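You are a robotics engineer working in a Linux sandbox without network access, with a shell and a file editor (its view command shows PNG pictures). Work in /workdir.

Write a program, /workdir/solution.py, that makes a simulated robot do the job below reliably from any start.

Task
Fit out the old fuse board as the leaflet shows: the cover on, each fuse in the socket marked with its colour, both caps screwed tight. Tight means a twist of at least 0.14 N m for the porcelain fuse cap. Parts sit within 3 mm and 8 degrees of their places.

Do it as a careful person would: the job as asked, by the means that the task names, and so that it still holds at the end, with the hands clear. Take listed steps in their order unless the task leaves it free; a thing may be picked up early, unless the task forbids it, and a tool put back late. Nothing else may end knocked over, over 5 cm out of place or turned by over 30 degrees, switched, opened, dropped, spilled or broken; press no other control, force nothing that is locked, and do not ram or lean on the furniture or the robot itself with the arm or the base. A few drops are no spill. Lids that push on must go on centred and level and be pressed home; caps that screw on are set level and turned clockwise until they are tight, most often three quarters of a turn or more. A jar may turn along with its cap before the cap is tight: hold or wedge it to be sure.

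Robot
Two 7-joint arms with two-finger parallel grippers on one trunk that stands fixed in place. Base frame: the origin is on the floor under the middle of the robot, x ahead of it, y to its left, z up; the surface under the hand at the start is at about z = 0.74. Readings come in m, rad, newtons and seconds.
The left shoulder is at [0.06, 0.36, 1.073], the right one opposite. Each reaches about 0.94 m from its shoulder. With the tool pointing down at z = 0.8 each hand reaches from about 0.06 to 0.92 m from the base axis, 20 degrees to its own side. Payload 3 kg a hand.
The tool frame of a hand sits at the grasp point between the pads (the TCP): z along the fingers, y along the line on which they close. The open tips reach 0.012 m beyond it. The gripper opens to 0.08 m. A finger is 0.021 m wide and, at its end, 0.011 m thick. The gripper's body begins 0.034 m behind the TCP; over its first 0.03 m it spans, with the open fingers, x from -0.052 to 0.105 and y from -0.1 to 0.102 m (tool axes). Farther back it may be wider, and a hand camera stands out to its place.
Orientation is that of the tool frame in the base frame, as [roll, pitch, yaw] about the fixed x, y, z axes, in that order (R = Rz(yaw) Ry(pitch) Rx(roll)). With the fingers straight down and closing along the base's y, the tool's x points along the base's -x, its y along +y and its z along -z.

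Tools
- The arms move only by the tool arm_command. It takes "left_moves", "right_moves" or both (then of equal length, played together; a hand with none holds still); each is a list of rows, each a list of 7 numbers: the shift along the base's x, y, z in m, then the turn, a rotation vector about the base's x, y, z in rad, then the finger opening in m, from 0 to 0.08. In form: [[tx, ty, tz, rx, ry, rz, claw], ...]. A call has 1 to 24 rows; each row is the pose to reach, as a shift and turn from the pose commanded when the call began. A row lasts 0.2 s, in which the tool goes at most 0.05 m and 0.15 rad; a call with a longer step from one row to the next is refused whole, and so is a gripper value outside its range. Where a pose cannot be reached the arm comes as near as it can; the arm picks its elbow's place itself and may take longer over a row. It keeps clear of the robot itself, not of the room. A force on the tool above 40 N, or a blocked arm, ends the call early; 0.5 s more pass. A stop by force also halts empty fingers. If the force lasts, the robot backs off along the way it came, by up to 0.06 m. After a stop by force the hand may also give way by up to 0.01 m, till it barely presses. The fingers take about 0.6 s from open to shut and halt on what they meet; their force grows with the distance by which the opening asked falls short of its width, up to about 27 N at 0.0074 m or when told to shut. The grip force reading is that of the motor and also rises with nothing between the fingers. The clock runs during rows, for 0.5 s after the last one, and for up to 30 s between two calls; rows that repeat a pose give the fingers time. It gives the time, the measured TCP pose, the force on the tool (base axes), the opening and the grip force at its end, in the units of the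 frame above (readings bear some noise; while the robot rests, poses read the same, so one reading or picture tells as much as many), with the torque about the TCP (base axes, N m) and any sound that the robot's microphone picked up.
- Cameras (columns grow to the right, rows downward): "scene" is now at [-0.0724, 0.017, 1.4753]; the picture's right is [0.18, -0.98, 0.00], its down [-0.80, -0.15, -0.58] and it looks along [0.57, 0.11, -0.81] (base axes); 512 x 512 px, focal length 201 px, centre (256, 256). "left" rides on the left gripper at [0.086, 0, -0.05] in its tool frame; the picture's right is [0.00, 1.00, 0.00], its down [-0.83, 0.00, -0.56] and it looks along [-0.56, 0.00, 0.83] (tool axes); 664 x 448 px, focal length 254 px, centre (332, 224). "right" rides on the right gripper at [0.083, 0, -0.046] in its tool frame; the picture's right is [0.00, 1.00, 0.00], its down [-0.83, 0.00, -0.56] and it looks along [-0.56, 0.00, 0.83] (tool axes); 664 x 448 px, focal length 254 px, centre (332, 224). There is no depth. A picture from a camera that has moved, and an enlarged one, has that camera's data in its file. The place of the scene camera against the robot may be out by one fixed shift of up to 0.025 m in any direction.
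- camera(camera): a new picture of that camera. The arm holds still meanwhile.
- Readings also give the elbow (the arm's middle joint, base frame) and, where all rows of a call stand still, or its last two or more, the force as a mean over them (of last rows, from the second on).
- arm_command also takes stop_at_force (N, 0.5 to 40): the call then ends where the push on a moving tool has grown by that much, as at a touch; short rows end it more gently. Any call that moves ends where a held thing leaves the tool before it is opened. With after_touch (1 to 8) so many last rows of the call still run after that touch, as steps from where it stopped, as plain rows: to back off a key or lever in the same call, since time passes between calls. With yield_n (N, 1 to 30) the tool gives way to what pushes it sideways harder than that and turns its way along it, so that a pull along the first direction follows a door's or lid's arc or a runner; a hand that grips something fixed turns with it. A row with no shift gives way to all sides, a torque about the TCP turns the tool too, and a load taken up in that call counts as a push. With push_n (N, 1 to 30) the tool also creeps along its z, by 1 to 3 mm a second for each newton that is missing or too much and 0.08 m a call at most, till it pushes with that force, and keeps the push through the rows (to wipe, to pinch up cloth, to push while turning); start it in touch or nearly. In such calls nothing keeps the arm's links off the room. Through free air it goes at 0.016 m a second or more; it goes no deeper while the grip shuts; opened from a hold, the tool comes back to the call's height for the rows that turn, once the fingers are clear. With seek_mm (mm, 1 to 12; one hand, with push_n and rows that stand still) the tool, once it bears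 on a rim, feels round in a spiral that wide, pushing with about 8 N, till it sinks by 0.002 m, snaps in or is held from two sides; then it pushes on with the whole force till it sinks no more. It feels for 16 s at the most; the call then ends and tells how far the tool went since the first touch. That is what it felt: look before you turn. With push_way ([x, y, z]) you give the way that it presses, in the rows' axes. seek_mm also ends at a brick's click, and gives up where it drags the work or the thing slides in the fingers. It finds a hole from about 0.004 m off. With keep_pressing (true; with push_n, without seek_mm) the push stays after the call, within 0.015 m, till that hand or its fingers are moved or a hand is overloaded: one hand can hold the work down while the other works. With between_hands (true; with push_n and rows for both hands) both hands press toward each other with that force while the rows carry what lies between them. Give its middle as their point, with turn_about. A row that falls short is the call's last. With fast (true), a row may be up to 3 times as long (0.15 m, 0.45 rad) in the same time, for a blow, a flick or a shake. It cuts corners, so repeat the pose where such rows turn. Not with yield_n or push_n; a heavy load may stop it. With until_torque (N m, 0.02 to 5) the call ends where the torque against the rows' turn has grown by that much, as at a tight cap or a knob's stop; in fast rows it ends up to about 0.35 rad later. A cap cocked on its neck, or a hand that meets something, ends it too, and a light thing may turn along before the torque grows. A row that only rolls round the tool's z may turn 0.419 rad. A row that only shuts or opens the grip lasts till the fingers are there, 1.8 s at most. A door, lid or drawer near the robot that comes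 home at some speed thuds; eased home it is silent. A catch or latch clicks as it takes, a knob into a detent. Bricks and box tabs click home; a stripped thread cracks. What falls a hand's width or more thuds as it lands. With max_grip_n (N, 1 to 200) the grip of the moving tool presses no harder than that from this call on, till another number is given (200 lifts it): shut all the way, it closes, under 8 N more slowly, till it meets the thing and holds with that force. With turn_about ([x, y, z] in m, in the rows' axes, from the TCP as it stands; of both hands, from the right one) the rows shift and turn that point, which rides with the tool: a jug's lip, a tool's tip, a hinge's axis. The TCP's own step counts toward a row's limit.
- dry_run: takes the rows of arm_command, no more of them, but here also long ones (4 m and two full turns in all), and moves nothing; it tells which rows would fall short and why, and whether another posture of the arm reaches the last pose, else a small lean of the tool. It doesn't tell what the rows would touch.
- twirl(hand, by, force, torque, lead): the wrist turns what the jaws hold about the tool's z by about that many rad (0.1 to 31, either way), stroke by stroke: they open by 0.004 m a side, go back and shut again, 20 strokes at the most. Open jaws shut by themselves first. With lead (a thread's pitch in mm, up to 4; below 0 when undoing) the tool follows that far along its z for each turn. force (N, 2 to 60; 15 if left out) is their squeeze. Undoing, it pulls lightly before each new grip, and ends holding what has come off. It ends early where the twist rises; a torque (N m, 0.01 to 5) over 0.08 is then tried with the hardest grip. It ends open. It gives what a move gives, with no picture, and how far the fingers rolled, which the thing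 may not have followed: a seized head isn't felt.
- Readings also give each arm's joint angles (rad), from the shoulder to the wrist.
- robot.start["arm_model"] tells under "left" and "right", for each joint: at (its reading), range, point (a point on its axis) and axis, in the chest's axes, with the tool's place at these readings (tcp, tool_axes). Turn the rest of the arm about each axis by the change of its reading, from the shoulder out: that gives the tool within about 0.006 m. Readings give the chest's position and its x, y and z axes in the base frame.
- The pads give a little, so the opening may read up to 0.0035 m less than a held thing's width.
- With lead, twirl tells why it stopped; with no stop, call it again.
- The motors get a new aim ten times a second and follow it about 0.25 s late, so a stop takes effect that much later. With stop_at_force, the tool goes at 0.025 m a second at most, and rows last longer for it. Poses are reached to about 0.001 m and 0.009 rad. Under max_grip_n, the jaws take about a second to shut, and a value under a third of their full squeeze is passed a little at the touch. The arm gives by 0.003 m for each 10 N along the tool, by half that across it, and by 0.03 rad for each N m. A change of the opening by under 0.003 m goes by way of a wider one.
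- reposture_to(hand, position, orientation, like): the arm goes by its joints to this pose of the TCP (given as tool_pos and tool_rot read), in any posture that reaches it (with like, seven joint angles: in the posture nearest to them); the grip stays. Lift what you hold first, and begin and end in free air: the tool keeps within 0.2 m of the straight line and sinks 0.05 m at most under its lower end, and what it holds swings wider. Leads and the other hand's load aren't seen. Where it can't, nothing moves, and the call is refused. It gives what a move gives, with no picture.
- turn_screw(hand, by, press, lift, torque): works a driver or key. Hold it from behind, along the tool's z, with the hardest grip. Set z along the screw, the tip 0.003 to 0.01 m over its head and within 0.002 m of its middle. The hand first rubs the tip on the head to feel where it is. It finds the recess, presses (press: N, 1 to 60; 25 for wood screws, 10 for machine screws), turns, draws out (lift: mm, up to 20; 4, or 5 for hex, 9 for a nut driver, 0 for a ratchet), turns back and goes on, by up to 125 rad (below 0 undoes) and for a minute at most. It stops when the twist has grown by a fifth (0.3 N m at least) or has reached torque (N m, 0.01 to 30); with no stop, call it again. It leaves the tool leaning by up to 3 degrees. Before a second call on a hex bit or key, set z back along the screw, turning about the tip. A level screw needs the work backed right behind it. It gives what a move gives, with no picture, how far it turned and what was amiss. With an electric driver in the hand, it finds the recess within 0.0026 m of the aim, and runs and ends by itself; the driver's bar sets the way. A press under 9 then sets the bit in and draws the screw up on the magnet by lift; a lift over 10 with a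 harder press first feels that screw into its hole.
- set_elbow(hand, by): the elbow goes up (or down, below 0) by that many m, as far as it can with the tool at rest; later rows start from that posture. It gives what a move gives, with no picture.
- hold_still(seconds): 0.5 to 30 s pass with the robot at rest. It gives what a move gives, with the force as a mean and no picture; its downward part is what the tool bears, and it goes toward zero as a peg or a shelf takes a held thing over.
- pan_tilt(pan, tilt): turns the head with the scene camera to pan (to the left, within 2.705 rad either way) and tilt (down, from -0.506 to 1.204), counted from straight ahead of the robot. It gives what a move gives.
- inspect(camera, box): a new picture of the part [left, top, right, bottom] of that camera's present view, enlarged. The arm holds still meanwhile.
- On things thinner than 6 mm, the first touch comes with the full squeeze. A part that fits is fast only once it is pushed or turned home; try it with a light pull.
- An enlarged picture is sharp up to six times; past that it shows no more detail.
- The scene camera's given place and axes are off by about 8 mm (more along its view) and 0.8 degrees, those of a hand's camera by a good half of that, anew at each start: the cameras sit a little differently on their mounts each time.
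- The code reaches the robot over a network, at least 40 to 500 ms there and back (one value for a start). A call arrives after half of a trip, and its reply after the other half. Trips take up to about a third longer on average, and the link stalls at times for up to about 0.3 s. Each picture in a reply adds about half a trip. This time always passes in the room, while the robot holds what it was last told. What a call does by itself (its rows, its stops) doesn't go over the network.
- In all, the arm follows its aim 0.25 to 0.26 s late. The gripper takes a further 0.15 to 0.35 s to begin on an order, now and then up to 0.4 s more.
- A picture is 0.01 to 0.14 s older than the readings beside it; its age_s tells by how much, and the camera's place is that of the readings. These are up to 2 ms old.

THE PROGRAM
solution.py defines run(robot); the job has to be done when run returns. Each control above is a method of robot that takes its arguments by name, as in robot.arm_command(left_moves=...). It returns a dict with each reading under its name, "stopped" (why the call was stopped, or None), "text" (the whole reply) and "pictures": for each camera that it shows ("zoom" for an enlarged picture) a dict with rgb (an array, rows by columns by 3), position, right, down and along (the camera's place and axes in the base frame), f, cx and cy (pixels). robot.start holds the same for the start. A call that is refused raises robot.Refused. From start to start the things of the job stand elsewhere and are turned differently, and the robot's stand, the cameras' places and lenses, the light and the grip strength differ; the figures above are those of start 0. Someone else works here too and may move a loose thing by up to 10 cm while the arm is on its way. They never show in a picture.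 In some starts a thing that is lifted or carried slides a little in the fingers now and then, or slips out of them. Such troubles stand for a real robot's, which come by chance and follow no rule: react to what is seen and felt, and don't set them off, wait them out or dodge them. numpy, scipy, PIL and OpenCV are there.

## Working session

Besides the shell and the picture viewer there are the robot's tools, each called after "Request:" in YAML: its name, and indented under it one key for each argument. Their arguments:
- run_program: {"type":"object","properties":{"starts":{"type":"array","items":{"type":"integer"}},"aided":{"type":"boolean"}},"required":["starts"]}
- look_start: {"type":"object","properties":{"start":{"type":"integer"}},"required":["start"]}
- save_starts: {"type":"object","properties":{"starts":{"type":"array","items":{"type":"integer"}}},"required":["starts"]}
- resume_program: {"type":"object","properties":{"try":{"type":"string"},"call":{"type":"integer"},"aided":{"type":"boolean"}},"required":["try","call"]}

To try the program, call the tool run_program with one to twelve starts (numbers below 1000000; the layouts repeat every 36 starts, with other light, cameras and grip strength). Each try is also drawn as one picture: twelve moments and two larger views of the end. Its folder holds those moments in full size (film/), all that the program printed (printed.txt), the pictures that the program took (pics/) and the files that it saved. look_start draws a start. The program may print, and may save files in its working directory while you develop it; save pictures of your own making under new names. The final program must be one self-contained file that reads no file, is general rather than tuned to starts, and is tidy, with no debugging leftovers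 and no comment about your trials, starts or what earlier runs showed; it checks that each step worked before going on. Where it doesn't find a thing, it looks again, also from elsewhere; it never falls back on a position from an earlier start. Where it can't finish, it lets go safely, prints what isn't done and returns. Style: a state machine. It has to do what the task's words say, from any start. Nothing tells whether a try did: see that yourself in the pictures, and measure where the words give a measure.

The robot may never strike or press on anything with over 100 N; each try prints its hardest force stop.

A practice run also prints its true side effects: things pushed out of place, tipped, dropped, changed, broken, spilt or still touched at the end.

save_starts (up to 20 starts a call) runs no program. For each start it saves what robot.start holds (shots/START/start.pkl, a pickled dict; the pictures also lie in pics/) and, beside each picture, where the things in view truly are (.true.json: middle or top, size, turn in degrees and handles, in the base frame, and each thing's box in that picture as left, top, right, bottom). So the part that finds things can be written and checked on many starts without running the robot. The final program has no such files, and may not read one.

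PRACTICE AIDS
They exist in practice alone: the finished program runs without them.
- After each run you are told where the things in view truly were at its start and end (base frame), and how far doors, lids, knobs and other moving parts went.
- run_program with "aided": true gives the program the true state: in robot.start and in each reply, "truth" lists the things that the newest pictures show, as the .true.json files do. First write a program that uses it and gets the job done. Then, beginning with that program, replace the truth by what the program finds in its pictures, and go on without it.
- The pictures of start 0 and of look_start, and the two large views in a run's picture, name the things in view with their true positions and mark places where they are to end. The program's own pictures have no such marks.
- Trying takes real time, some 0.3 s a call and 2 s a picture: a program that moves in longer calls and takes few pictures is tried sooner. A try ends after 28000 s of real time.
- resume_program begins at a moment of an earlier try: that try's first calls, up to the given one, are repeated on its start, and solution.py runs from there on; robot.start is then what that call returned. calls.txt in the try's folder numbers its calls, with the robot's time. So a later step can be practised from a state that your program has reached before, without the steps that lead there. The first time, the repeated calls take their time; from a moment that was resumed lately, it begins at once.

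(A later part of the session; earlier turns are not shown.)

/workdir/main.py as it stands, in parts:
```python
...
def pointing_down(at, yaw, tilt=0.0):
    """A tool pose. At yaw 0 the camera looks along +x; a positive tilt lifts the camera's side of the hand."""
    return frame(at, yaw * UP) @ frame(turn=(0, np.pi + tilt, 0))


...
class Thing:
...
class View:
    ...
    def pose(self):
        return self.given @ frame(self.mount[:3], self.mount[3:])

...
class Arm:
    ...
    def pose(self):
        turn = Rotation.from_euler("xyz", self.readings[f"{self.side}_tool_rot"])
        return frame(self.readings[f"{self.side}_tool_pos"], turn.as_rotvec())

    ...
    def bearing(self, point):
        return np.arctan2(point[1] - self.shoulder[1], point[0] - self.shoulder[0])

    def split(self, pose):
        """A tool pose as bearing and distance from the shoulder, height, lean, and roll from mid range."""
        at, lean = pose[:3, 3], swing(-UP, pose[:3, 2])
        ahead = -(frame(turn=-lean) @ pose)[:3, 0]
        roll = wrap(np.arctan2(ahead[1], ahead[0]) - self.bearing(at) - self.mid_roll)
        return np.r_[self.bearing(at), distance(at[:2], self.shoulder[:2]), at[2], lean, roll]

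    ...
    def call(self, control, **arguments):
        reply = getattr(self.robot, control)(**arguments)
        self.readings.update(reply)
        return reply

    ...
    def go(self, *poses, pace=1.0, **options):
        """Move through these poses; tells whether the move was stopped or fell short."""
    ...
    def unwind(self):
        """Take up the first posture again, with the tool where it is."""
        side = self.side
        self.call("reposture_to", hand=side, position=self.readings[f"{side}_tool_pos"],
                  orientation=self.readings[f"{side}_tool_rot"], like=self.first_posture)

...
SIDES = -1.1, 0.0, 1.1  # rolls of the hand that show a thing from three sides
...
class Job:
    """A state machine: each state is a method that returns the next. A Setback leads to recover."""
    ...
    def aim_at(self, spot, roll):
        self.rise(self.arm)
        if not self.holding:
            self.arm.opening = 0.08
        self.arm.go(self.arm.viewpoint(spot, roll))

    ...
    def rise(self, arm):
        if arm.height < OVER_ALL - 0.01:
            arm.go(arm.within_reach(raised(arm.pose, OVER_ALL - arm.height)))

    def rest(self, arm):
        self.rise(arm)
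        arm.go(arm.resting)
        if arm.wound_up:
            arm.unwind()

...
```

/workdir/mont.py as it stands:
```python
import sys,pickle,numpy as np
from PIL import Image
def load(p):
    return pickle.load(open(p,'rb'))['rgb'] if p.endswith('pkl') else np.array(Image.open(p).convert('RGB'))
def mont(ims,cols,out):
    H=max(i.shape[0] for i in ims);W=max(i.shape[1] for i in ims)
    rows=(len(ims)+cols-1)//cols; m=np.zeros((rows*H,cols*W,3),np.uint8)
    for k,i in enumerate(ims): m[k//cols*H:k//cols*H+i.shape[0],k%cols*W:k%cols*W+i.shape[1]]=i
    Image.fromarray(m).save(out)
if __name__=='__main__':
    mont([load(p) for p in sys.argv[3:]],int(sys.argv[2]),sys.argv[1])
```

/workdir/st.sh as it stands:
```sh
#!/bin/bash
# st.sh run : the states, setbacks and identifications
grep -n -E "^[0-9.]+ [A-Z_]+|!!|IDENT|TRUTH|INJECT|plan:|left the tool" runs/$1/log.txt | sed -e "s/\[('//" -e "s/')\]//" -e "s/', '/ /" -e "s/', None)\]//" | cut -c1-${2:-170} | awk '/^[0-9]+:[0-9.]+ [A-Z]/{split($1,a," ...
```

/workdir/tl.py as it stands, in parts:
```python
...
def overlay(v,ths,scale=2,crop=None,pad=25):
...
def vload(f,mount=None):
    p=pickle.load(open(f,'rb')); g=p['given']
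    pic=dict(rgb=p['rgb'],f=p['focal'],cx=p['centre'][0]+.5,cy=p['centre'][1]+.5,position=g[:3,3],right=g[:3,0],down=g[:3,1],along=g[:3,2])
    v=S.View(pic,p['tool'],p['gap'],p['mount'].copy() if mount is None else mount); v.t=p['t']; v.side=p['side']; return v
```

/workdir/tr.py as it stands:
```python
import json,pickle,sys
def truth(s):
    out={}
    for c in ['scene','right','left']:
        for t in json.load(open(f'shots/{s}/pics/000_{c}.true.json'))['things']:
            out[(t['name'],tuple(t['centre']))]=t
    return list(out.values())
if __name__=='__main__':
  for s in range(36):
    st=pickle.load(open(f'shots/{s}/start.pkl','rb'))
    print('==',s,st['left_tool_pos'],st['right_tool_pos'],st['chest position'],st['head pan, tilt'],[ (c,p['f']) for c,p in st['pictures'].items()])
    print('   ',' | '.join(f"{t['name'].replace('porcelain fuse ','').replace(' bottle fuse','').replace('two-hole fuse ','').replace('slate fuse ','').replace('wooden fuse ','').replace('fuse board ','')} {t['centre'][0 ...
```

```bash
cd /workdir; for s in 1 26 12; do echo == $s; ./st.sh 036_start$s 150 | grep -v "plan:" | cut -c1-170 | head -48; done
```

```text
== 1
1:FIND_BOARD 3:SURVEY 24:CHOOSE 25:PREPARE 
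27:APPROACH 33:GRASP 41:CARRY 51:INSERT 62:CHECK 72:NEXT_STEP 73:CHOOSE 74:PREPARE 
77:APPROACH 83:GRASP 
   INJECT drop in grasp 0 of 2
93:CARRY 
   !! Setback('the green fuse is not in the fingers')
95:RECOVER 99:SEARCH 
   IDENTIFY v19 at [0.58  0.141 0.762] -> score 0.91 support 236 middle [0.578 0.141 0.767] z-axis [-0.001  0.004  1.   ] tilt 0
   TRUTH [0.578, 0.141, 0.765] yaw -47.0 tilt 0 [0.74, 0.79]
122:PREPARE 
125:APPROACH 131:GRASP 139:CARRY 149:INSERT 157:CHECK 167:NEXT_STEP 168:CHOOSE 169:PREPARE 
172:APPROACH 178:GRASP 186:CARRY 
   INJECT drop in carry 18 of 21
   !! Setback('the arm did not get to its pose')
191:RECOVER 195:SEARCH 
   IDENTIFY v33 at [ 0.655 -0.049  0.797] -> score 0.19 support -89 middle [ 0.65  -0.046  0.794] z-axis [0.235 0.036 0.971] tilt 14
   TRUTH [0.644, -0.037, 0.828] yaw 165.0 tilt 0 [0.803, 0.853]
   IDENTIFY v36 at [ 0.601 -0.078  0.762] -> score 0.18 support -81 middle [ 0.646 -0.049  0.794] z-axis [0.244 0.005 0.97 ] tilt 14
   TRUTH [0.644, -0.037, 0.828] yaw 165.0 tilt 0 [0.803, 0.853]
   IDENTIFY v39 at [ 0.643 -0.039  0.832] -> score 0.93 support 279 middle [ 0.644 -0.037  0.83 ] z-axis [0.005 0.    1.   ] tilt 0
   TRUTH [0.644, -0.037, 0.828] yaw 165.0 tilt 0 [0.803, 0.853]
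244:PREPARE 
247:APPROACH 252:GRASP 260:CARRY 270:INSERT 278:CHECK 288:NEXT_STEP 289:CHOOSE 290:PREPARE 
293:APPROACH 
   !! Setback('the arm did not get to its pose')
296:RECOVER 303:SEARCH 
   IDENTIFY v51 at [0.748 0.075 0.762] -> score 0.89 support 198 middle [0.747 0.073 0.755] z-axis [0.039 0.022 0.999] tilt 3
   TRUTH [0.431, 0.004, 0.756] yaw -47.0 tilt 0 [0.74, 0.773]
   TRUTH [0.747, 0.074, 0.756] yaw -39.0 tilt 0 [0.74, 0.773]
326:PREPARE 
330:SURVEY 351:PREPARE 
354:APPROACH 360:GRASP 368:CARRY 378:INSERT 386:CHECK 396:TIGHTEN 444:CHECK 454:NEXT_STEP 455:CHOOSE 456:PREPARE 
459:APPROACH 465:GRASP 473:CARRY 
   INJECT drop in carry 1 of 6
   !! Setback('the arm did not get to its pose')
478:RECOVER 482:SEARCH 
   IDENTIFY v75 at [ 0.654 -0.049  0.809] -> score 0.58 support 7 middle [ 0.66  -0.048  0.793] z-axis [-0.766 -0.136  0.628] tilt 51
   TRUTH [0.513, -0.026, 0.756] yaw -45.0 tilt 0 [0.74, 0.773]
   TRUTH [0.647, 0.013, 0.809] yaw 92.0 tilt 0 [0.792, 0.825]
   IDENTIFY v78 at [ 0.514 -0.027  0.762] -> score 0.93 support 213 middle [ 0.513 -0.027  0.756] z-axis [ 0.015 -0.008  1.   ] tilt 1
   TRUTH [0.513, -0.026, 0.756] yaw -45.0 tilt 0 [0.74, 0.773]
   TRUTH [0.647, 0.013, 0.809] yaw 92.0 tilt 0 [0.792, 0.825]
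520:PREPARE 
523:APPROACH 529:GRASP 537:CARRY 547:INSERT 555:CHECK 565:TIGHTEN 613:CHECK 623:NEXT_STEP 624:FINISH 

== 26
1:FIND_BOARD 3:SURVEY 24:CHOOSE 25:PREPARE 
27:APPROACH 33:GRASP 41:CARRY 51:INSERT 63:CHECK 73:SEAT 81:CHECK 91:NEXT_STEP 92:CHOOSE 93:PREPARE 
96:APPROACH 102:GRASP 110:CARRY 
   INJECT drop in carry 5 of 6
   !! Setback('the arm did not get to its pose')
115:RECOVER 119:SEARCH 
   IDENTIFY v21 at [ 0.567 -0.032  0.797] -> score 0.97 support 212 middle [ 0.56 -0.03  0.81] z-axis [-0.59   0.202  0.782] tilt 39
   TRUTH [0.561, -0.03, 0.809] yaw -18.0 tilt 38 [0.782, 0.835]
142:PREPARE 
145:APPROACH 150:GRASP 158:CARRY 168:INSERT 176:CHECK 186:NEXT_STEP 187:CHOOSE 188:PREPARE 
191:APPROACH 
   !! Setback('the arm did not get to its pose')
194:RECOVER 200:SEARCH 
   IDENTIFY v33 at [0.454 0.159 0.762] -> score 0.80 support 183 middle [0.453 0.157 0.768] z-axis [-0.003 -0.003  1.   ] tilt 0
   TRUTH [0.453, 0.157, 0.765] yaw -97.0 tilt 0 [0.74, 0.79]
222:PREPARE 
225:APPROACH 
   !! Setback('the arm did not get to its pose')
228:RECOVER 233:SEARCH 
   IDENTIFY v39 at [0.454 0.159 0.762] -> score 0.94 support 266 middle [0.453 0.158 0.767] z-axis [0.001 0.001 1.   ] tilt 0
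   TRUTH [0.453, 0.157, 0.765] yaw -97.0 tilt 0 [0.74, 0.79]
255:PREPARE 
258:APPROACH 
   !! Setback('the arm did not get to its pose')
261:RECOVER 267:SEARCH 
   IDENTIFY v45 at [0.454 0.159 0.762] -> score 0.94 support 271 middle [0.452 0.158 0.767] z-axis [0.002 0.001 1.   ] tilt 0
   TRUTH [0.453, 0.157, 0.765] yaw -97.0 tilt 0 [0.74, 0.79]
289:PREPARE 
292:APPROACH 
   !! Setback('the arm did not get to its pose')
295:RECOVER 301:SEARCH 
   IDENTIFY v51 at [0.454 0.159 0.762] -> score 0.81 support 191 middle [0.452 0.158 0.767] z-axis [0.003 0.    1.   ] tilt 0
   TRUTH [0.453, 0.157, 0.765] yaw -97.0 tilt 0 [0.74, 0.79]
323:PREPARE 
326:APPROACH 
   !! Setback('the arm did not get to its pose')
329:RECOVER 334:SEARCH 
   IDENTIFY v57 at [0.454 0.159 0.762] -> score 0.94 support 269 middle [0.453 0.157 0.767] z-axis [0.    0.001 1.   ] tilt 0
   TRUTH [0.453, 0.157, 0.765] yaw -97.0 tilt 0 [0.74, 0.79]
356:PREPARE 
359:APPROACH 
   !! Setback('the arm did not get to its pose')
362:RECOVER 367:SEARCH 
   IDENTIFY v63 at [0.451 0.159 0.762] -> score 0.86 support 224 middle [0.453 0.157 0.767] z-axis [-0.001  0.001  1.   ] tilt 0
   TRUTH [0.453, 0.157, 0.765] yaw -97.0 tilt 0 [0.74, 0.79]
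389:PREPARE 
393:SURVEY 414:PREPARE 
417:APPROACH 423:GRASP 
== 12
1:FIND_BOARD 3:SURVEY 24:CHOOSE 25:PREPARE 
27:APPROACH 33:GRASP 41:CARRY 
   INJECT drop in carry 5 of 12
   !! Setback('the arm did not get to its pose')
46:RECOVER 50:SEARCH 
   IDENTIFY v13 at [ 0.516 -0.094  0.779] -> score 0.07 support -166 middle [ 0.505 -0.124  0.796] z-axis [-0.573 -0.566 -0.593] tilt 126
   TRUTH [0.57, -0.276, 0.758] yaw 44.0 tilt 180 [0.74, 0.776]
   IDENTIFY v16 at [ 0.478 -0.045  0.762] -> score 0.14 support -115 middle [ 0.511 -0.072  0.742] z-axis [-0.667 -0.335 -0.665] tilt 132
   TRUTH [0.57, -0.276, 0.758] yaw 44.0 tilt 180 [0.74, 0.776]
   IDENTIFY v19 at [ 0.574 -0.282  0.752] -> score 0.86 support 192 middle [ 0.571 -0.276  0.757] z-axis [-0.01   0.007 -1.   ] tilt 179
   TRUTH [0.57, -0.276, 0.758] yaw 44.0 tilt 180 [0.74, 0.776]
99:PREPARE 
102:APPROACH 108:GRASP 116:CARRY 118:PUT_DOWN 131:SEARCH 
   IDENTIFY v28 at [ 0.607 -0.336  0.832] -> score 0.65 support 111 middle [ 0.61  -0.329  0.8  ] z-axis [ 0.706 -0.708  0.005] tilt 90
   TRUTH [0.61, -0.329, 0.801] yaw -45.0 tilt 90 [0.74, 0.862]
155:PREPARE 
157:APPROACH 162:GRASP 170:CARRY 180:INSERT 191:CHECK 201:NEXT_STEP 202:CHOOSE 203:PREPARE 
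206:APPROACH 212:GRASP 220:CARRY 
   INJECT drop in carry 3 of 4
   !! Setback('the arm did not get to its pose')
225:RECOVER 231:SEARCH 
   IDENTIFY v42 at [ 0.541 -0.048  0.772] -> score 0.44 support -11 middle [ 0.542 -0.043  0.76 ] z-axis [-0.043  0.859 -0.51 ] tilt 121
   TRUTH [0.551, -0.097, 0.809] yaw -153.0 tilt 46 [0.782, 0.835]
   IDENTIFY v45 at [ 0.547 -0.092  0.797] -> score 0.90 support 177 middle [ 0.552 -0.099  0.81 ] z-axis [ 0.228 -0.687  0.689] tilt 46
   TRUTH [0.551, -0.097, 0.809] yaw -153.0 tilt 46 [0.782, 0.835]
266:PREPARE 
269:APPROACH 274:GRASP 282:CARRY 292:INSERT 300:CHECK 310:NEXT_STEP 311:CHOOSE 312:PREPARE 
315:APPROACH 
   !! Setback('the arm did not get to its pose')
318:RECOVER 325:SEARCH 
   IDENTIFY v57 at [0.403 0.198 0.762] -> score 0.88 support 235 middle [0.402 0.195 0.767] z-axis [0.004 0.004 1.   ] tilt 0
   TRUTH [0.402, 0.195, 0.765] yaw 9.0 tilt 0 [0.74, 0.79]
347:PREPARE 
350:APPROACH 
   !! Setback('the arm did not get to its pose')
353:RECOVER 358:SEARCH 
   IDENTIFY v63 at [0.403 0.198 0.762] -> score 0.86 support 227 middle [0.402 0.195 0.768] z-axis [0.001 0.001 1.   ] tilt 0
   TRUTH [0.402, 0.195, 0.765] yaw 9.0 tilt 0 [0.74, 0.79]
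380:PREPARE 
383:APPROACH 
   !! Setback('the arm did not get to its pose')
386:RECOVER 391:SEARCH 
   IDENTIFY v69 at [0.403 0.198 0.762] -> score 0.87 support 232 middle [0.402 0.195 0.767] z-axis [0.003 0.003 1.   ] tilt 0
   TRUTH [0.402, 0.195, 0.765] yaw 9.0 tilt 0 [0.74, 0.79]
413:PREPARE 
416:APPROACH 
   !! Setback('the arm did not get to its pose')
419:RECOVER 424:SEARCH 
```

```bash
cd /workdir; grep -n -A7 "^191.* APPROACH" runs/036_start26/log.txt | cut -c1-600; grep -n -A3 "APPROACH" runs/036_start26/log.txt | grep "short\|stopped" | cut -c1-600| head -8;  grep -n -A3 "APPROACH" runs/036_start1/log.txt | grep "short\|stopped" | cut -c1-600| head; grep -c reposture runs/036*/log.txt; grep -h "plan:" runs/036_start26/log.txt
```

```text
192-      205.5 arm_command 10 rows  pos [0.5011, 0.0961, 0.8502] gap 0.0357 F [0.5, -0.6, -0.1] Tz 0.00 J[2.9, -1.6, -1.6, 1.8, -1.6, 1.5, -0.8]  right hand out of reach, approached as far as the arm can: row 7 (row 7: joint 1 at its end (1 is at the shoulder); short by 0.017 m and 0.087 rad)
226-      249.3 arm_command 12 rows  pos [0.4858, 0.1073, 0.8884] gap 0.0358 F [-0.4, 0.0, 0.1] Tz -0.01 J[2.9, -1.5, -1.6, 1.8, -1.5, 1.5, 0.6]  right hand out of reach, approached as far as the arm can: row 9 (row 9: joint 1 at its end (1 is at the shoulder); short by 0.016 m and 0.07 rad)
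259-      292.3 arm_command 11 rows  pos [0.4838, 0.1087, 0.8854] gap 0.0356 F [0.2, -0.7, -0.3] Tz -0.02 J[2.9, -1.5, -1.6, 1.8, -1.5, 1.5, -1.6]  right hand out of reach, approached as far as the arm can: row 9 (row 9: joint 1 at its end (1 is at the shoulder); short by 0.021 m and 0.087 rad)
293-      339.5 arm_command 16 rows  pos [0.4882, 0.1078, 0.8884] gap 0.0354 F [0.7, 0.7, -0.1] Tz 0.02 J[2.9, -1.5, -1.6, 1.8, -1.4, 1.5, -2.0]  right hand out of reach, approached as far as the arm can: row 12 (row 12: joint 1 at its end (1 is at the shoulder); short by 0.012 m and 0.07 rad)
327-      387.8 arm_command 8 rows  pos [0.4877, 0.1064, 0.8896] gap 0.0350 F [0.3, -0.2, -0.3] Tz 0.01 J[2.9, -1.5, -1.6, 1.8, -1.5, 1.5, -1.0]  right hand out of reach, approached as far as the arm can: row 6 (row 6: joint 1 at its end (1 is at the shoulder); short by 0.015 m and 0.035 rad)
360-      434.3 arm_command 8 rows  pos [0.5098, 0.0803, 0.9241] gap 0.0352 F [-0.5, -0.6, 0.3] Tz 0.00 J[2.9, -1.3, -1.6, 1.7, -1.3, 1.6, -0.1]  right hand out of reach, approached as far as the arm can: row 5 (row 5: joint 1 at its end (1 is at the shoulder); short by 0.027 m and 0.07 rad)
294-      294.9 arm_command 4 rows  pos [0.7018, 0.0151, 0.8446] gap 0.0483 F [-0.3, -0.1, 0.3] Tz -0.03 J[2.9, -1.6, -1.6, 1.4, -1.7, 1.5, -2.2]  right hand out of reach, approached as far as the arm can: row 3 (row 3: joint 1 at its end (1 is at the shoulder); short by 0.046 m and 0.122 rad)
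runs/036_start1/log.txt:0
runs/036_start12/log.txt:0
runs/036_start14/log.txt:3
runs/036_start26/log.txt:0
runs/036_start3/log.txt:1
runs/036_start8/log.txt:1
   plan: cost 0.74 right pick [ 0.073  0.654  0.759  0.     0.    -0.     1.164] gripcost 0.00 spot None
   plan: cost 0.31 right pick [ 0.923  0.48   0.776  0.    -0.     0.    -0.661] gripcost 0.00 spot None
   plan: cost 1.31 right pick [ 0.591  0.596  0.818 -0.144 -0.451  0.     1.39 ] gripcost 0.30 spot None
   plan: cost 0.17 right pick [ 0.923  0.649  0.776  0.     0.    -0.     0.124] gripcost 0.00 spot None
   plan: cost 0.20 right pick [ 0.921  0.649  0.776  0.003 -0.003  0.    -1.112] gripcost 0.00 spot None
   plan: cost 0.22 right pick [ 0.922  0.65   0.775 -0.001  0.001  0.     1.781] gripcost 0.00 spot None
   plan: cost 0.46 right pick [ 0.922  0.649  0.775 -0.001  0.002  0.     2.365] gripcost 0.00 spot None
   plan: cost 0.62 right pick [ 0.923  0.65   0.775 -0.     0.003  0.     0.963] gripcost 0.00 spot None
   plan: cost 0.66 right pick [ 0.921  0.649  0.777 -0.188  0.071  0.    -0.5  ] gripcost 0.30 spot None
   plan: cost 0.68 left pick [-0.477  0.442  0.775 -0.001 -0.001  0.     0.064] gripcost 0.00 spot None
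   plan: cost 0.26 left pick [-0.477  0.442  0.775 -0.001 -0.001  0.     0.064] gripcost 0.00 spot None
```

```bash
cd /workdir; cat > x2.py <<'E'

def run(robot):
    j = Job(robot); arm = j.arm
    def show(tag):
        r = arm.readings
        print(f"{tag:22s} t {r['t']:.0f} J", np.round(r["right_joint angles"], 2).tolist(), "elbow", np.round(r["right_elbow"], 2).tolist(), "tcp", np.round(arm.pose[:3, 3], 3).tolist(), "bearing %.2f" % arm.bearing(arm.pose[:3, 3]))
    show("start"); j.rise(arm); j.rest(j.arms[1])
    def tour(spot, n):
        for k in range(n):
            for roll in SIDES:
                j.aim_at(np.array(spot), roll); show(f"aim {roll}")
            arm.go(pointing_down((spot[0], spot[1], 0.93), arm.bearing(spot) + 1.0)); show("down")
    tour((0.58, -0.06, 0.76), 3)
    j.rise(arm)
    r = arm.call("set_elbow", hand="right", by=0.3); show("set_elbow"); print(r["text"][:300])
    tour((0.58, -0.06, 0.76), 2)
    j.rise(arm)
    arm.unwind(); show("unwind")
    tour((0.4, -0.3, 0.76), 2)
    j.rise(arm)
    r = arm.call("set_elbow", hand="right", by=0.3); show("set_elbow"); print(r["text"][:300])
    arm.unwind(); show("unwind")
E
cat main.py x2.py > solution.py
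```

```text
(no output)
```

Request:
run_program:
  starts: [26]
  aided: true

```text
start 26: the program ran to its end; ended at 101 s after 40 calls; force stops 0; side effects: none; picture: runs/037_start26/film.png
truly, at the start (base frame, m): slate fuse board middle [0.58, -0.064, 0.771], turned -41.0 degrees; two-hole fuse cover middle [0.71, -0.312, 0.758], turned -65.0 degrees; red bottle fuse middle [0.453, 0.157, 0.765], turned -97.0 degrees; green bottle fuse middle [0.35, 0.027, 0.765], turned -26.0 degrees; porcelain fuse cap middle [0.593, 0.087, 0.756], turned -134.0 degrees; porcelain fuse cap middle [0.653, -0.215, 0.756], turned 46.0 degrees; fuse board leaflet middle [0.847, 0.158, 0.873], turned -28.0 degrees; blue bottle fuse middle [0.414, 0.053, 0.771], turned 135.0 degrees; wooden fuse stand middle [0.414, 0.053, 0.753], turned -45.0 degrees
truly, at the end (base frame, m): slate fuse board middle [0.58, -0.064, 0.771], turned -41.0 degrees; two-hole fuse cover middle [0.71, -0.312, 0.758], turned -65.0 degrees; red bottle fuse middle [0.453, 0.157, 0.765], turned -97.0 degrees; green bottle fuse middle [0.35, 0.027, 0.765], turned -26.0 degrees; porcelain fuse cap middle [0.593, 0.087, 0.756], turned -134.0 degrees; porcelain fuse cap middle [0.653, -0.215, 0.756], turned 46.0 degrees; blue bottle fuse middle [0.414, 0.053, 0.771], turned 135.0 degrees
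, -1.25, 1.4, -0.3] elbow [0.35, -0.47, 1.18] tcp [0.581, -0.06, 0.931] bearing 0.52
aim -1.1               t 58 J [2.6, -0.43, -1.5, 2.11, -0.68, 1.19, 2.0] elbow [0.21, -0.35, 1.36] tcp [0.383, 0.068, 1.049] bearing 0.92
aim 0.0                t 61 J [1.64, -1.21, -0.97, 2.71, -1.04, 1.33, 0.79] elbow [0.15, -0.63, 1.23] tcp [0.375, -0.175, 1.051] bearing 0.53
aim 1.1                t 63 J [1.88, -1.36, -1.3, 2.04, -1.11, 1.58, -0.78] elbow [0.23, -0.63, 1.16] tcp [0.594, -0.296, 1.049] bearing 0.12
down                   t 65 J [2.48, -1.26, -1.61, 1.92, -1.3, 1.43, -0.28] elbow [0.35, -0.48, 1.17] tcp [0.579, -0.06, 0.931] bearing 0.52
unwind                 t 72 J [-0.51, 0.37, 1.14, 1.9, -0.38, 1.12, -0.74] elbow [0.22, -0.37, 1.35] tcp [0.579, -0.061, 1.049] bearing 0.52
aim -1.1               t 77 J [-0.15, -1.25, 0.98, 2.69, 0.72, 1.43, 1.17] elbow [-0.21, -0.25, 1.22] tcp [0.26, -0.112, 1.051] bearing 0.89
aim 0.0                t 79 J [-0.26, -0.82, 0.4, 2.76, 0.26, 1.37, -0.26] elbow [-0.11, -0.28, 1.35] tcp [0.325, -0.312, 1.05] bearing 0.18
aim 1.1                t 82 J [-0.26, -0.73, -0.37, 2.75, -0.06, 1.13, -1.78] elbow [-0.1, -0.35, 1.36] tcp [0.331, -0.526, 1.05] bearing -0.55
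down                   t 84 J [0.05, -0.37, 0.14, 2.88, 0.09, 0.63, -1.06] elbow [0.02, -0.35, 1.4] tcp [0.399, -0.299, 0.93] bearing 0.18
aim -1.1               t 90 J [-0.04, -1.12, 0.92, 2.7, 0.62, 1.34, 1.28] elbow [-0.2, -0.28, 1.25] tcp [0.26, -0.111, 1.05] bearing 0.89
aim 0.0                t 92 J [-0.1, -0.78, 0.26, 2.77, 0.16, 1.35, -0.17] elbow [-0.1, -0.32, 1.35] tcp [0.326, -0.313, 1.05] bearing 0.17
aim 1.1                t 95 J [-0.11, -0.78, -0.51, 2.75, -0.17, 1.15, -1.68] elbow [-0.11, -0.38, 1.35] tcp [0.329, -0.524, 1.05] bearing -0.55
down                   t 97 J [0.2, -0.37, -0.03, 2.88, -0.02, 0.63, -0.98] elbow [0.02, -0.37, 1.4] tcp [0.4, -0.298, 0.93] bearing 0.18
set_elbow              t 99 J [0.21, -0.62, -0.03, 2.72, -0.02, 1.04, -0.98] elbow [-0.05, -0.39, 1.38] tcp [0.401, -0.298, 1.05] bearing 0.18
t: 99.2
left_tool_pos: [0.23, 0.55, 1.1035]
left_tool_rot: [-3.142, 0.0, 3.142]
left_ft_force: [-1.1, -0.2, 0.3]
left_ft_torque: [0.0, -0.02, 0.04]
left_opening: 0.0801
left_gripper_force: 0.1
left_joint angles: [-0.412, -1.079, -0.333, 2.786, -0.295, 1.419, -0.527]
left_elbow: [-0.1733, 0.2885, 1.2
unwind                 t 101 J [1.01, -0.85, -0.76, 2.68, -0.59, 1.2, -0.49] elbow [0.0, -0.56, 1.33] tcp [0.401, -0.299, 1.05] bearing 0.18
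```

```bash
cd /workdir; grep -v "^left_\|^t:" runs/037_start26/printed.txt | head -22 | cut -c1-150
```

```text
start                  t 0 J [0.22, 0.15, 0.1, 1.92, -0.02, 1.08, 0.33] elbow [0.18, -0.33, 1.37] tcp [0.622, -0.173, 1.058] bearing 0.32
aim -1.1               t 6 J [0.59, -0.01, 0.39, 2.14, -0.24, 1.02, 1.69] elbow [0.1, -0.29, 1.39] tcp [0.383, 0.068, 1.051] bearing 0.92
aim 0.0                t 8 J [0.64, -0.66, -0.12, 2.8, -0.1, 0.81, 0.08] elbow [-0.04, -0.44, 1.37] tcp [0.376, -0.176, 1.049] bearing 0.53
aim 1.1                t 11 J [0.82, -0.02, -0.75, 2.14, 0.22, 1.02, -1.68] elbow [0.14, -0.36, 1.39] tcp [0.592, -0.296, 1.051] bearing 0.12
down                   t 13 J [1.05, 0.38, -0.56, 2.01, 0.27, 0.82, -1.17] elbow [0.19, -0.22, 1.34] tcp [0.581, -0.059, 0.93] bearing 0.52
aim -1.1               t 18 J [1.43, -0.01, -0.45, 2.14, -0.24, 1.02, 1.69] elbow [0.11, -0.3, 1.39] tcp [0.384, 0.069, 1.05] bearing 0.92
aim 0.0                t 21 J [1.22, -0.84, -0.69, 2.77, -0.65, 0.96, 0.48] elbow [0.04, -0.56, 1.33] tcp [0.376, -0.178, 1.049] bearing 0.52
aim 1.1                t 23 J [1.74, -0.84, -1.44, 2.1, -0.7, 1.21, -1.02] elbow [0.18, -0.57, 1.29] tcp [0.592, -0.294, 1.05] bearing 0.12
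down                   t 26 J [2.59, -0.77, -1.92, 1.96, -0.86, 1.05, -0.46] elbow [0.31, -0.42, 1.28] tcp [0.58, -0.06, 0.93] bearing 0.52
aim -1.1               t 31 J [2.4, -0.05, -1.4, 2.14, -0.29, 1.02, 1.73] elbow [0.12, -0.3, 1.39] tcp [0.383, 0.07, 1.05] bearing 0.93
aim 0.0                t 34 J [1.59, -1.16, -0.96, 2.72, -1.0, 1.27, 0.75] elbow [0.13, -0.63, 1.24] tcp [0.376, -0.178, 1.05] bearing 0.52
aim 1.1                t 36 J [1.86, -1.3, -1.31, 2.06, -1.07, 1.53, -0.79] elbow [0.22, -0.62, 1.18] tcp [0.591, -0.294, 1.051] bearing 0.12
down                   t 38 J [2.49, -1.2, -1.64, 1.92, -1.24, 1.38, -0.3] elbow [0.35, -0.47, 1.18] tcp [0.581, -0.061, 0.929] bearing 0.52
set_elbow              t 41 J [2.66, -0.34, -2.05, 1.89, -0.34, 1.11, -0.77] elbow [0.22, -0.36, 1.36] tcp [0.58, -0.062, 1.051] bearing 0.52
aim -1.1               t 45 J [2.42, -0.04, -1.43, 2.14, -0.28, 1.03, 1.72] elbow [0.11, -0.3, 1.39] tcp [0.384, 0.07, 1.049] bearing 0.93
aim 0.0                t 48 J [1.6, -1.16, -0.96, 2.71, -1.0, 1.28, 0.75] elbow [0.14, -0.63, 1.24] tcp [0.376, -0.176, 1.05] bearing 0.53
aim 1.1                t 50 J [1.86, -1.32, -1.31, 2.06, -1.08, 1.53, -0.79] elbow [0.22, -0.63, 1.17] tcp [0.592, -0.295, 1.049] bearing 0.12
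down                   t 53 J [2.49, -1.21, -1.64, 1.91, -1.25, 1.4, -0.3] elbow [0.35, -0.47, 1.18] tcp [0.581, -0.06, 0.931] bearing 0.52
aim -1.1               t 58 J [2.6, -0.43, -1.5, 2.11, -0.68, 1.19, 2.0] elbow [0.21, -0.35, 1.36] tcp [0.383, 0.068, 1.049] bearing 0.92
aim 0.0                t 61 J [1.64, -1.21, -0.97, 2.71, -1.04, 1.33, 0.79] elbow [0.15, -0.63, 1.23] tcp [0.375, -0.175, 1.051] bearing 0.53
aim 1.1                t 63 J [1.88, -1.36, -1.3, 2.04, -1.11, 1.58, -0.78] elbow [0.23, -0.63, 1.16] tcp [0.594, -0.296, 1.049] bearing 0.12
down                   t 65 J [2.48, -1.26, -1.61, 1.92, -1.3, 1.43, -0.28] elbow [0.35, -0.48, 1.17] tcp [0.579, -0.06, 0.931] bearing 0.52
```

```bash
cd /workdir; ./st.sh 036_start26 150 | tail -32 | head -12 | cut -c1-170;  for s in 8 14 3; do echo == $s; ./st.sh 036_start$s 150 | cut -c1-170 | grep -v "score 0\.[0-3]" | uniq | head -58; done
```

```text
435:RECOVER 439:SEARCH 
   IDENTIFY v79 at [0.472 0.078 0.752] -> score 0.87 support 211 middle [0.472 0.079 0.75 ] z-axis [-0.223  0.975 -0.   ] tilt 90
   TRUTH [0.473, 0.077, 0.751] yaw -167.0 tilt 90 [0.737, 0.765]
462:PREPARE 
   !! Setback('there is no way to take the red fuse where it is')
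464:RECOVER 467:SEARCH 
   IDENTIFY v85 at [0.469 0.081 0.752] -> score 0.86 support 204 middle [0.472 0.079 0.75 ] z-axis [-0.227  0.974  0.001] tilt 90
   TRUTH [0.473, 0.077, 0.751] yaw -167.0 tilt 90 [0.737, 0.765]
489:PREPARE 
   !! Setback('there is no way to take the red fuse where it is')
491:RECOVER 494:SEARCH 
   IDENTIFY v91 at [0.469 0.081 0.752] -> score 0.87 support 210 middle [0.472 0.079 0.751] z-axis [-0.223  0.975  0.001] tilt 90
== 8
1:FIND_BOARD 3:SURVEY 24:CHOOSE 25:PREPARE 
   plan: cost 0.67 right pick [-0.245  0.407  0.759  0.     0.    -0.     1.194] gripcost 0.00 spot None
27:APPROACH 33:GRASP 
   INJECT drop in grasp 1 of 2
43:CARRY 
   !! Setback('the cover is not in the fingers')
45:RECOVER 49:SEARCH 
   IDENTIFY v13 at [ 0.439 -0.45   0.772] -> score 0.72 support 275 middle [ 0.448 -0.449  0.757] z-axis [ 0.005 -0.003  1.   ] tilt 0
   TRUTH [0.449, -0.449, 0.758] yaw -82.0 tilt 0 [0.74, 0.776]
73:PREPARE 
   plan: cost 0.78 right pick [-0.226  0.399  0.758  0.003  0.005 -0.    -1.984] gripcost 0.00 spot None
75:APPROACH 81:GRASP 89:CARRY 99:INSERT 111:CHECK 121:NEXT_STEP 122:CHOOSE 123:PREPARE 
   plan: cost 0.18 right pick [ 0.818  0.398  0.776 -0.     0.     0.     1.8  ] gripcost 0.00 spot None
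126:APPROACH 132:GRASP 140:CARRY 
   INJECT drop in carry 2 of 4
   !! Setback('the arm did not get to its pose')
145:RECOVER 149:SEARCH 
   IDENTIFY v27 at [ 0.478 -0.18   0.752] -> score 0.41 support -12 middle [ 0.492 -0.159  0.729] z-axis [ 0.022 -0.642 -0.766] tilt 140
   TRUTH [0.437, -0.192, 0.812] yaw 178.0 tilt 128 [0.786, 0.839]
   IDENTIFY v30 at [ 0.439 -0.201  0.797] -> score 0.90 support 170 middle [ 0.437 -0.194  0.81 ] z-axis [ 0.181 -0.767 -0.616] tilt 128
   TRUTH [0.437, -0.192, 0.812] yaw 178.0 tilt 128 [0.786, 0.839]
185:PREPARE 
   plan: cost 3.80 right pick [ 0.443  0.414  0.819 -0.384 -0.157  0.     0.471] gripcost 2.00 spot [ 0.4   -0.537  0.764]
188:APPROACH 193:GRASP 201:CARRY 204:PUT_DOWN 217:SEARCH 
   IDENTIFY v39 at [ 0.4   -0.507  0.752] -> score 0.88 support 209 middle [ 0.4   -0.511  0.75 ] z-axis [ 0.005  1.    -0.002] tilt 90
   TRUTH [0.4, -0.514, 0.751] yaw 0.0 tilt 90 [0.738, 0.763]
240:PREPARE 
   plan: cost 3.45 right pick [-0.393  0.368  0.76  -0.752  0.001  0.     1.173] gripcost 2.38 spot None
242:APPROACH 247:GRASP 255:CARRY 265:INSERT 273:CHECK 283:SEAT 291:CHECK 301:NEXT_STEP 302:CHOOSE 303:PREPARE 
   plan: cost 1.10 right pick [ 0.775  0.538  0.776  0.    -0.     0.     0.01 ] gripcost 0.00 spot None
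306:APPROACH 312:GRASP 320:CARRY 
   INJECT drop in carry 2 of 4
   !! Setback('the arm did not get to its pose')
325:RECOVER 329:SEARCH 
   IDENTIFY v55 at [ 0.44  -0.139  0.797] -> score 0.90 support 241 middle [ 0.432 -0.147  0.812] z-axis [-0.16  -0.969  0.189] tilt 79
   TRUTH [0.433, -0.144, 0.812] yaw 3.0 tilt 79 [0.793, 0.832]
352:PREPARE 
   plan: cost 3.11 right pick [ 0.475  0.413  0.817  0.758 -0.218  0.     0.234] gripcost 1.90 spot None
355:APPROACH 360:GRASP 368:CARRY 378:INSERT 388:CHECK 398:NEXT_STEP 399:CHOOSE 400:PREPARE 
   plan: cost 0.13 right pick [ 0.076  0.449  0.759  0.    -0.     0.     0.447] gripcost 0.00 spot None
403:APPROACH 409:GRASP 417:CARRY 
   INJECT drop in carry 2 of 4
   !! Setback('the arm did not get to its pose')
422:RECOVER 429:SEARCH 
   TRUTH [0.522, 0.129, 0.756] yaw -4.0 tilt 0 [0.74, 0.773]
   TRUTH [0.474, -0.249, 0.778] yaw -154.0 tilt 90 [0.754, 0.802]
   IDENTIFY v72 at [ 0.475 -0.255  0.782] -> score 0.85 support 174 middle [ 0.474 -0.249  0.777] z-axis [ 0.417 -0.908  0.047] tilt 87
   TRUTH [0.522, 0.129, 0.756] yaw -4.0 tilt 0 [0.74, 0.773]
   TRUTH [0.474, -0.249, 0.778] yaw -154.0 tilt 90 [0.754, 0.802]
466:PREPARE 
   plan: cost 3.73 right pick [ 0.253  0.429  0.781  0.634  0.303 -0.    -2.184] gripcost 2.38 spot None
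469:APPROACH 474:GRASP 482:CARRY 
   !! Setback('the board is not where it was')
486:RECOVER 492:CARRY 
   !! Setback('the board is not where it was')
496:RECOVER 502:SET_ASIDE 504:CARRY 506:PUT_DOWN 
   !! Setback('the cap cannot be brought to its place as it is held')
527:RECOVER 533:SET_ASIDE 534:CARRY 
== 14
1:FIND_BOARD 4:SURVEY 25:CHOOSE 26:PREPARE 
   plan: cost 0.58 right pick [-0.191  0.32   0.759  0.    -0.     0.    -0.275] gripcost 0.00 spot None
28:APPROACH 34:GRASP 42:CARRY 52:INSERT 63:CHECK 73:NEXT_STEP 74:CHOOSE 75:PREPARE 
   plan: cost 0.20 right pick [ 0.989  0.709  0.776 -0.     0.     0.     2.152] gripcost 0.00 spot None
78:APPROACH 84:GRASP 
   INJECT drop in grasp 1 of 2
94:CARRY 
   !! Setback('the green fuse is not in the fingers')
96:RECOVER 100:SEARCH 
   IDENTIFY v19 at [0.454 0.156 0.752] -> score 0.76 support 128 middle [0.456 0.149 0.75 ] z-axis [-0.036  0.999 -0.004] tilt 90
   TRUTH [0.456, 0.147, 0.751] yaw 2.0 tilt 90 [0.738, 0.763]
124:PREPARE 
   !! Setback('there is no way to take the green fuse where it is')
126:RECOVER 129:SEARCH 
   TRUTH [0.456, 0.147, 0.751] yaw 2.0 tilt 90 [0.738, 0.763]
   IDENTIFY v34 at [0.454 0.159 0.752] -> score 0.74 support 119 middle [0.456 0.149 0.75 ] z-axis [-0.034  0.999 -0.002] tilt 90
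   TRUTH [0.456, 0.147, 0.751] yaw 2.0 tilt 90 [0.738, 0.763]
190:PREPARE 
   plan: cost 5.83 left pick [-0.47   0.444  0.761 -0.402 -0.006  0.    -0.28 ] gripcost 3.20 spot None
193:SURVEY 214:PREPARE 
   plan: cost 5.45 left pick [-0.47   0.444  0.761 -0.402 -0.006  0.    -0.28 ] gripcost 3.20 spot None
216:APPROACH 221:GRASP 229:CARRY 239:INSERT 247:CHECK 257:NEXT_STEP 258:CHOOSE 259:PREPARE 
   plan: cost 0.26 left pick [-0.511  0.478  0.776 -0.    -0.     0.     0.249] gripcost 0.00 spot None
262:APPROACH 268:GRASP 276:CARRY 286:INSERT 294:CHECK 304:SEAT 312:CHECK 322:SEAT 330:CHECK 340:NEXT_STEP 341:CHOOSE 342:PREPARE 
   plan: cost 0.24 left pick [-0.686  0.688  0.759  0.    -0.     0.     1.472] gripcost 0.00 spot None
345:APPROACH 352:GRASP 360:CARRY 
   INJECT drop in carry 1 of 11
   !! Setback('the arm did not get to its pose')
365:RECOVER 369:SEARCH 
   IDENTIFY v66 at [ 0.556 -0.084  0.762] -> score 0.94 support 211 middle [ 0.554 -0.083  0.756] z-axis [ 0.009 -0.009  1.   ] tilt 1
   TRUTH [0.517, -0.006, 0.756] yaw 94.0 tilt 0 [0.74, 0.773]
   TRUTH [0.554, -0.083, 0.756] yaw -149.0 tilt 0 [0.74, 0.773]
393:PREPARE 
   plan: cost 0.90 left pick [-0.731  0.664  0.758  0.009  0.009 -0.     0.133] gripcost 0.00 spot None
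396:APPROACH 402:GRASP 410:CARRY 420:INSERT 428:CHECK 438:TIGHTEN 482:CHECK 492:NEXT_STEP 493:CHOOSE 494:PREPARE 
   plan: cost 0.39 left pick [-0.731  0.664  0.759  0.     0.    -0.    -2.411] gripcost 0.00 spot None
497:APPROACH 
   !! Setback('the cap is not where it was seen')
502:RECOVER 510:SEARCH 
   IDENTIFY v81 at [ 0.52  -0.003  0.762] -> score 0.89 support 186 middle [ 0.518 -0.006  0.756] z-axis [ 0.005 -0.006  1.   ] tilt 0
   TRUTH [0.517, -0.006, 0.756] yaw 94.0 tilt 0 [0.74, 0.773]
   TRUTH [0.377, -0.076, 0.809] yaw 29.0 tilt 0 [0.792, 0.825]
533:PREPARE 
   plan: cost 1.09 left pick [-0.674  0.587  0.758  0.006  0.005 -0.     0.518] gripcost 0.00 spot None
536:APPROACH 542:GRASP 550:CARRY 
   INJECT drop in carry 4 of 6
   !! Setback('the arm did not get to its pose')
555:RECOVER 562:SEARCH 
   IDENTIFY v89 at [ 0.386 -0.137  0.809] -> score 0.63 support 7 middle [ 0.386 -0.138  0.793] z-axis [0.019 0.573 0.819] tilt 35
   TRUTH [0.44, -0.273, 0.757] yaw 60.0 tilt 90 [0.739, 0.775]
   TRUTH [0.377, -0.076, 0.809] yaw 29.0 tilt 0 [0.792, 0.825]
   IDENTIFY v92 at [ 0.442 -0.276  0.752] -> score 0.92 support 203 middle [ 0.441 -0.273  0.757] z-axis [-0.867  0.498  0.006] tilt 90
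   TRUTH [0.44, -0.273, 0.757] yaw 60.0 tilt 90 [0.739, 0.775]
   TRUTH [0.377, -0.076, 0.809] yaw 29.0 tilt 0 [0.792, 0.825]
599:PREPARE 
   plan: cost 4.24 left pick [-1.032  0.735  0.76  -0.295 -0.516  0.    -1.845] gripcost 2.30 spot None
601:APPROACH 607:GRASP 
   !! Setback('the fingers did not get down')
== 3
1:FIND_BOARD 5:SURVEY 26:CHOOSE 27:PREPARE 
   plan: cost 0.78 right pick [ 0.01   0.468  0.759 -0.    -0.     0.    -1.485] gripcost 0.00 spot None
29:APPROACH 35:GRASP 
   INJECT drop in grasp 1 of 2
45:CARRY 
   !! Setback('the cover is not in the fingers')
47:RECOVER 51:SEARCH 
   IDENTIFY v13 at [ 0.517 -0.351  0.772] -> score 0.84 support 181 middle [ 0.52  -0.349  0.757] z-axis [-0.019 -0.008 -1.   ] tilt 179
   TRUTH [0.521, -0.349, 0.758] yaw -46.0 tilt 0 [0.74, 0.776]
74:PREPARE 
   plan: cost 3.68 right pick [-0.014  0.478  0.774  0.536  0.535 -0.    -1.586] gripcost 3.38 spot [ 0.67  -0.468  0.801]
77:APPROACH 83:GRASP 91:CARRY 93:PUT_DOWN 106:SEARCH 
   IDENTIFY v22 at [ 0.673 -0.453  0.782] -> score 0.56 support 47 middle [ 0.67  -0.453  0.8  ] z-axis [ 0.016 -1.     0.006] tilt 90
   TRUTH [0.67, -0.453, 0.801] yaw 92.0 tilt 90 [0.74, 0.862]
129:PREPARE 
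   plan: cost 1.74 right pick [-0.177  0.62   0.845  0.814  0.011 -0.     0.979] gripcost 1.57 spot None
131:APPROACH 136:GRASP 144:CARRY 154:INSERT 165:CHECK 175:NEXT_STEP 176:CHOOSE 177:PREPARE 
   plan: cost 0.14 right pick [ 0.568  0.404  0.776  0.     0.    -0.     1.003] gripcost 0.00 spot None
180:APPROACH 186:GRASP 194:CARRY 
   INJECT drop in carry 3 of 9
   !! Setback('the arm did not get to its pose')
199:RECOVER 203:SEARCH 
   TRUTH [1.011, -0.135, 0.011] yaw 19.0 tilt 90 [-0.004, 0.026]
   IDENTIFY v51 at [ 0.607 -0.129  0.762] -> score 0.44 support -11 middle [ 0.603 -0.152  0.762] z-axis [ 0.766  0.572 -0.294] tilt 107
   TRUTH [1.011, -0.135, 0.011] yaw 19.0 tilt 90 [-0.004, 0.026]
   !! Setback('the green fuse is nowhere to be seen')
293:RECOVER 298:SEARCH 
   TRUTH [1.011, -0.135, 0.011] yaw 19.0 tilt 90 [-0.004, 0.026]
   IDENTIFY v75 at [ 0.634 -0.159  0.762] -> score 0.41 support -19 middle [ 0.588 -0.197  0.79 ] z-axis [-0.253  0.348  0.903] tilt 25
   TRUTH [1.011, -0.135, 0.011] yaw 19.0 tilt 90 [-0.004, 0.026]
   IDENTIFY v84 at [ 0.595 -0.138  0.762] -> score 0.47 support -5 middle [ 0.599 -0.152  0.765] z-axis [ 0.819  0.44  -0.368] tilt 112
   TRUTH [1.011, -0.135, 0.011] yaw 19.0 tilt 90 [-0.004, 0.026]
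   !! Setback('the green fuse is nowhere to be seen')
387:GIVE_UP 388:FINISH 
```

```bash
cd /workdir; sed -n '/^482.* CARRY/,/^534/p' runs/036_start8/log.txt | cut -c1-190 | grep -v "fit\[measure" | head -40; sed -n '/^506.* PUT_DOWN/,/^527/p' runs/036_start8/log.txt | grep "fit\[" | sort -k4 -n -r | head -4; cat > u6.py <<'E'
import sys
from tl import *
ims=[]
for spec in sys.argv[1:]:
    run,n=spec.split(':'); n=int(n); d=pickle.load(open(f'runs/{run}/id{n:03d}.pkl','rb'))
    for k in range(3):
        v=vload(f'runs/{run}/v{n+k:03d}.pkl'); im=overlay(v,[S.Thing(d['kind'],d['found'])],1); ims.append(cv2.resize(im,None,fx=0.66,fy=0.66,interpolation=cv2.INTER_AREA))
mont(ims,3,'o.png')
E
python3 u6.py 036_start3:13 036_start3:22 036_start12:28 036_start12:19
```

```text
(no output)
```

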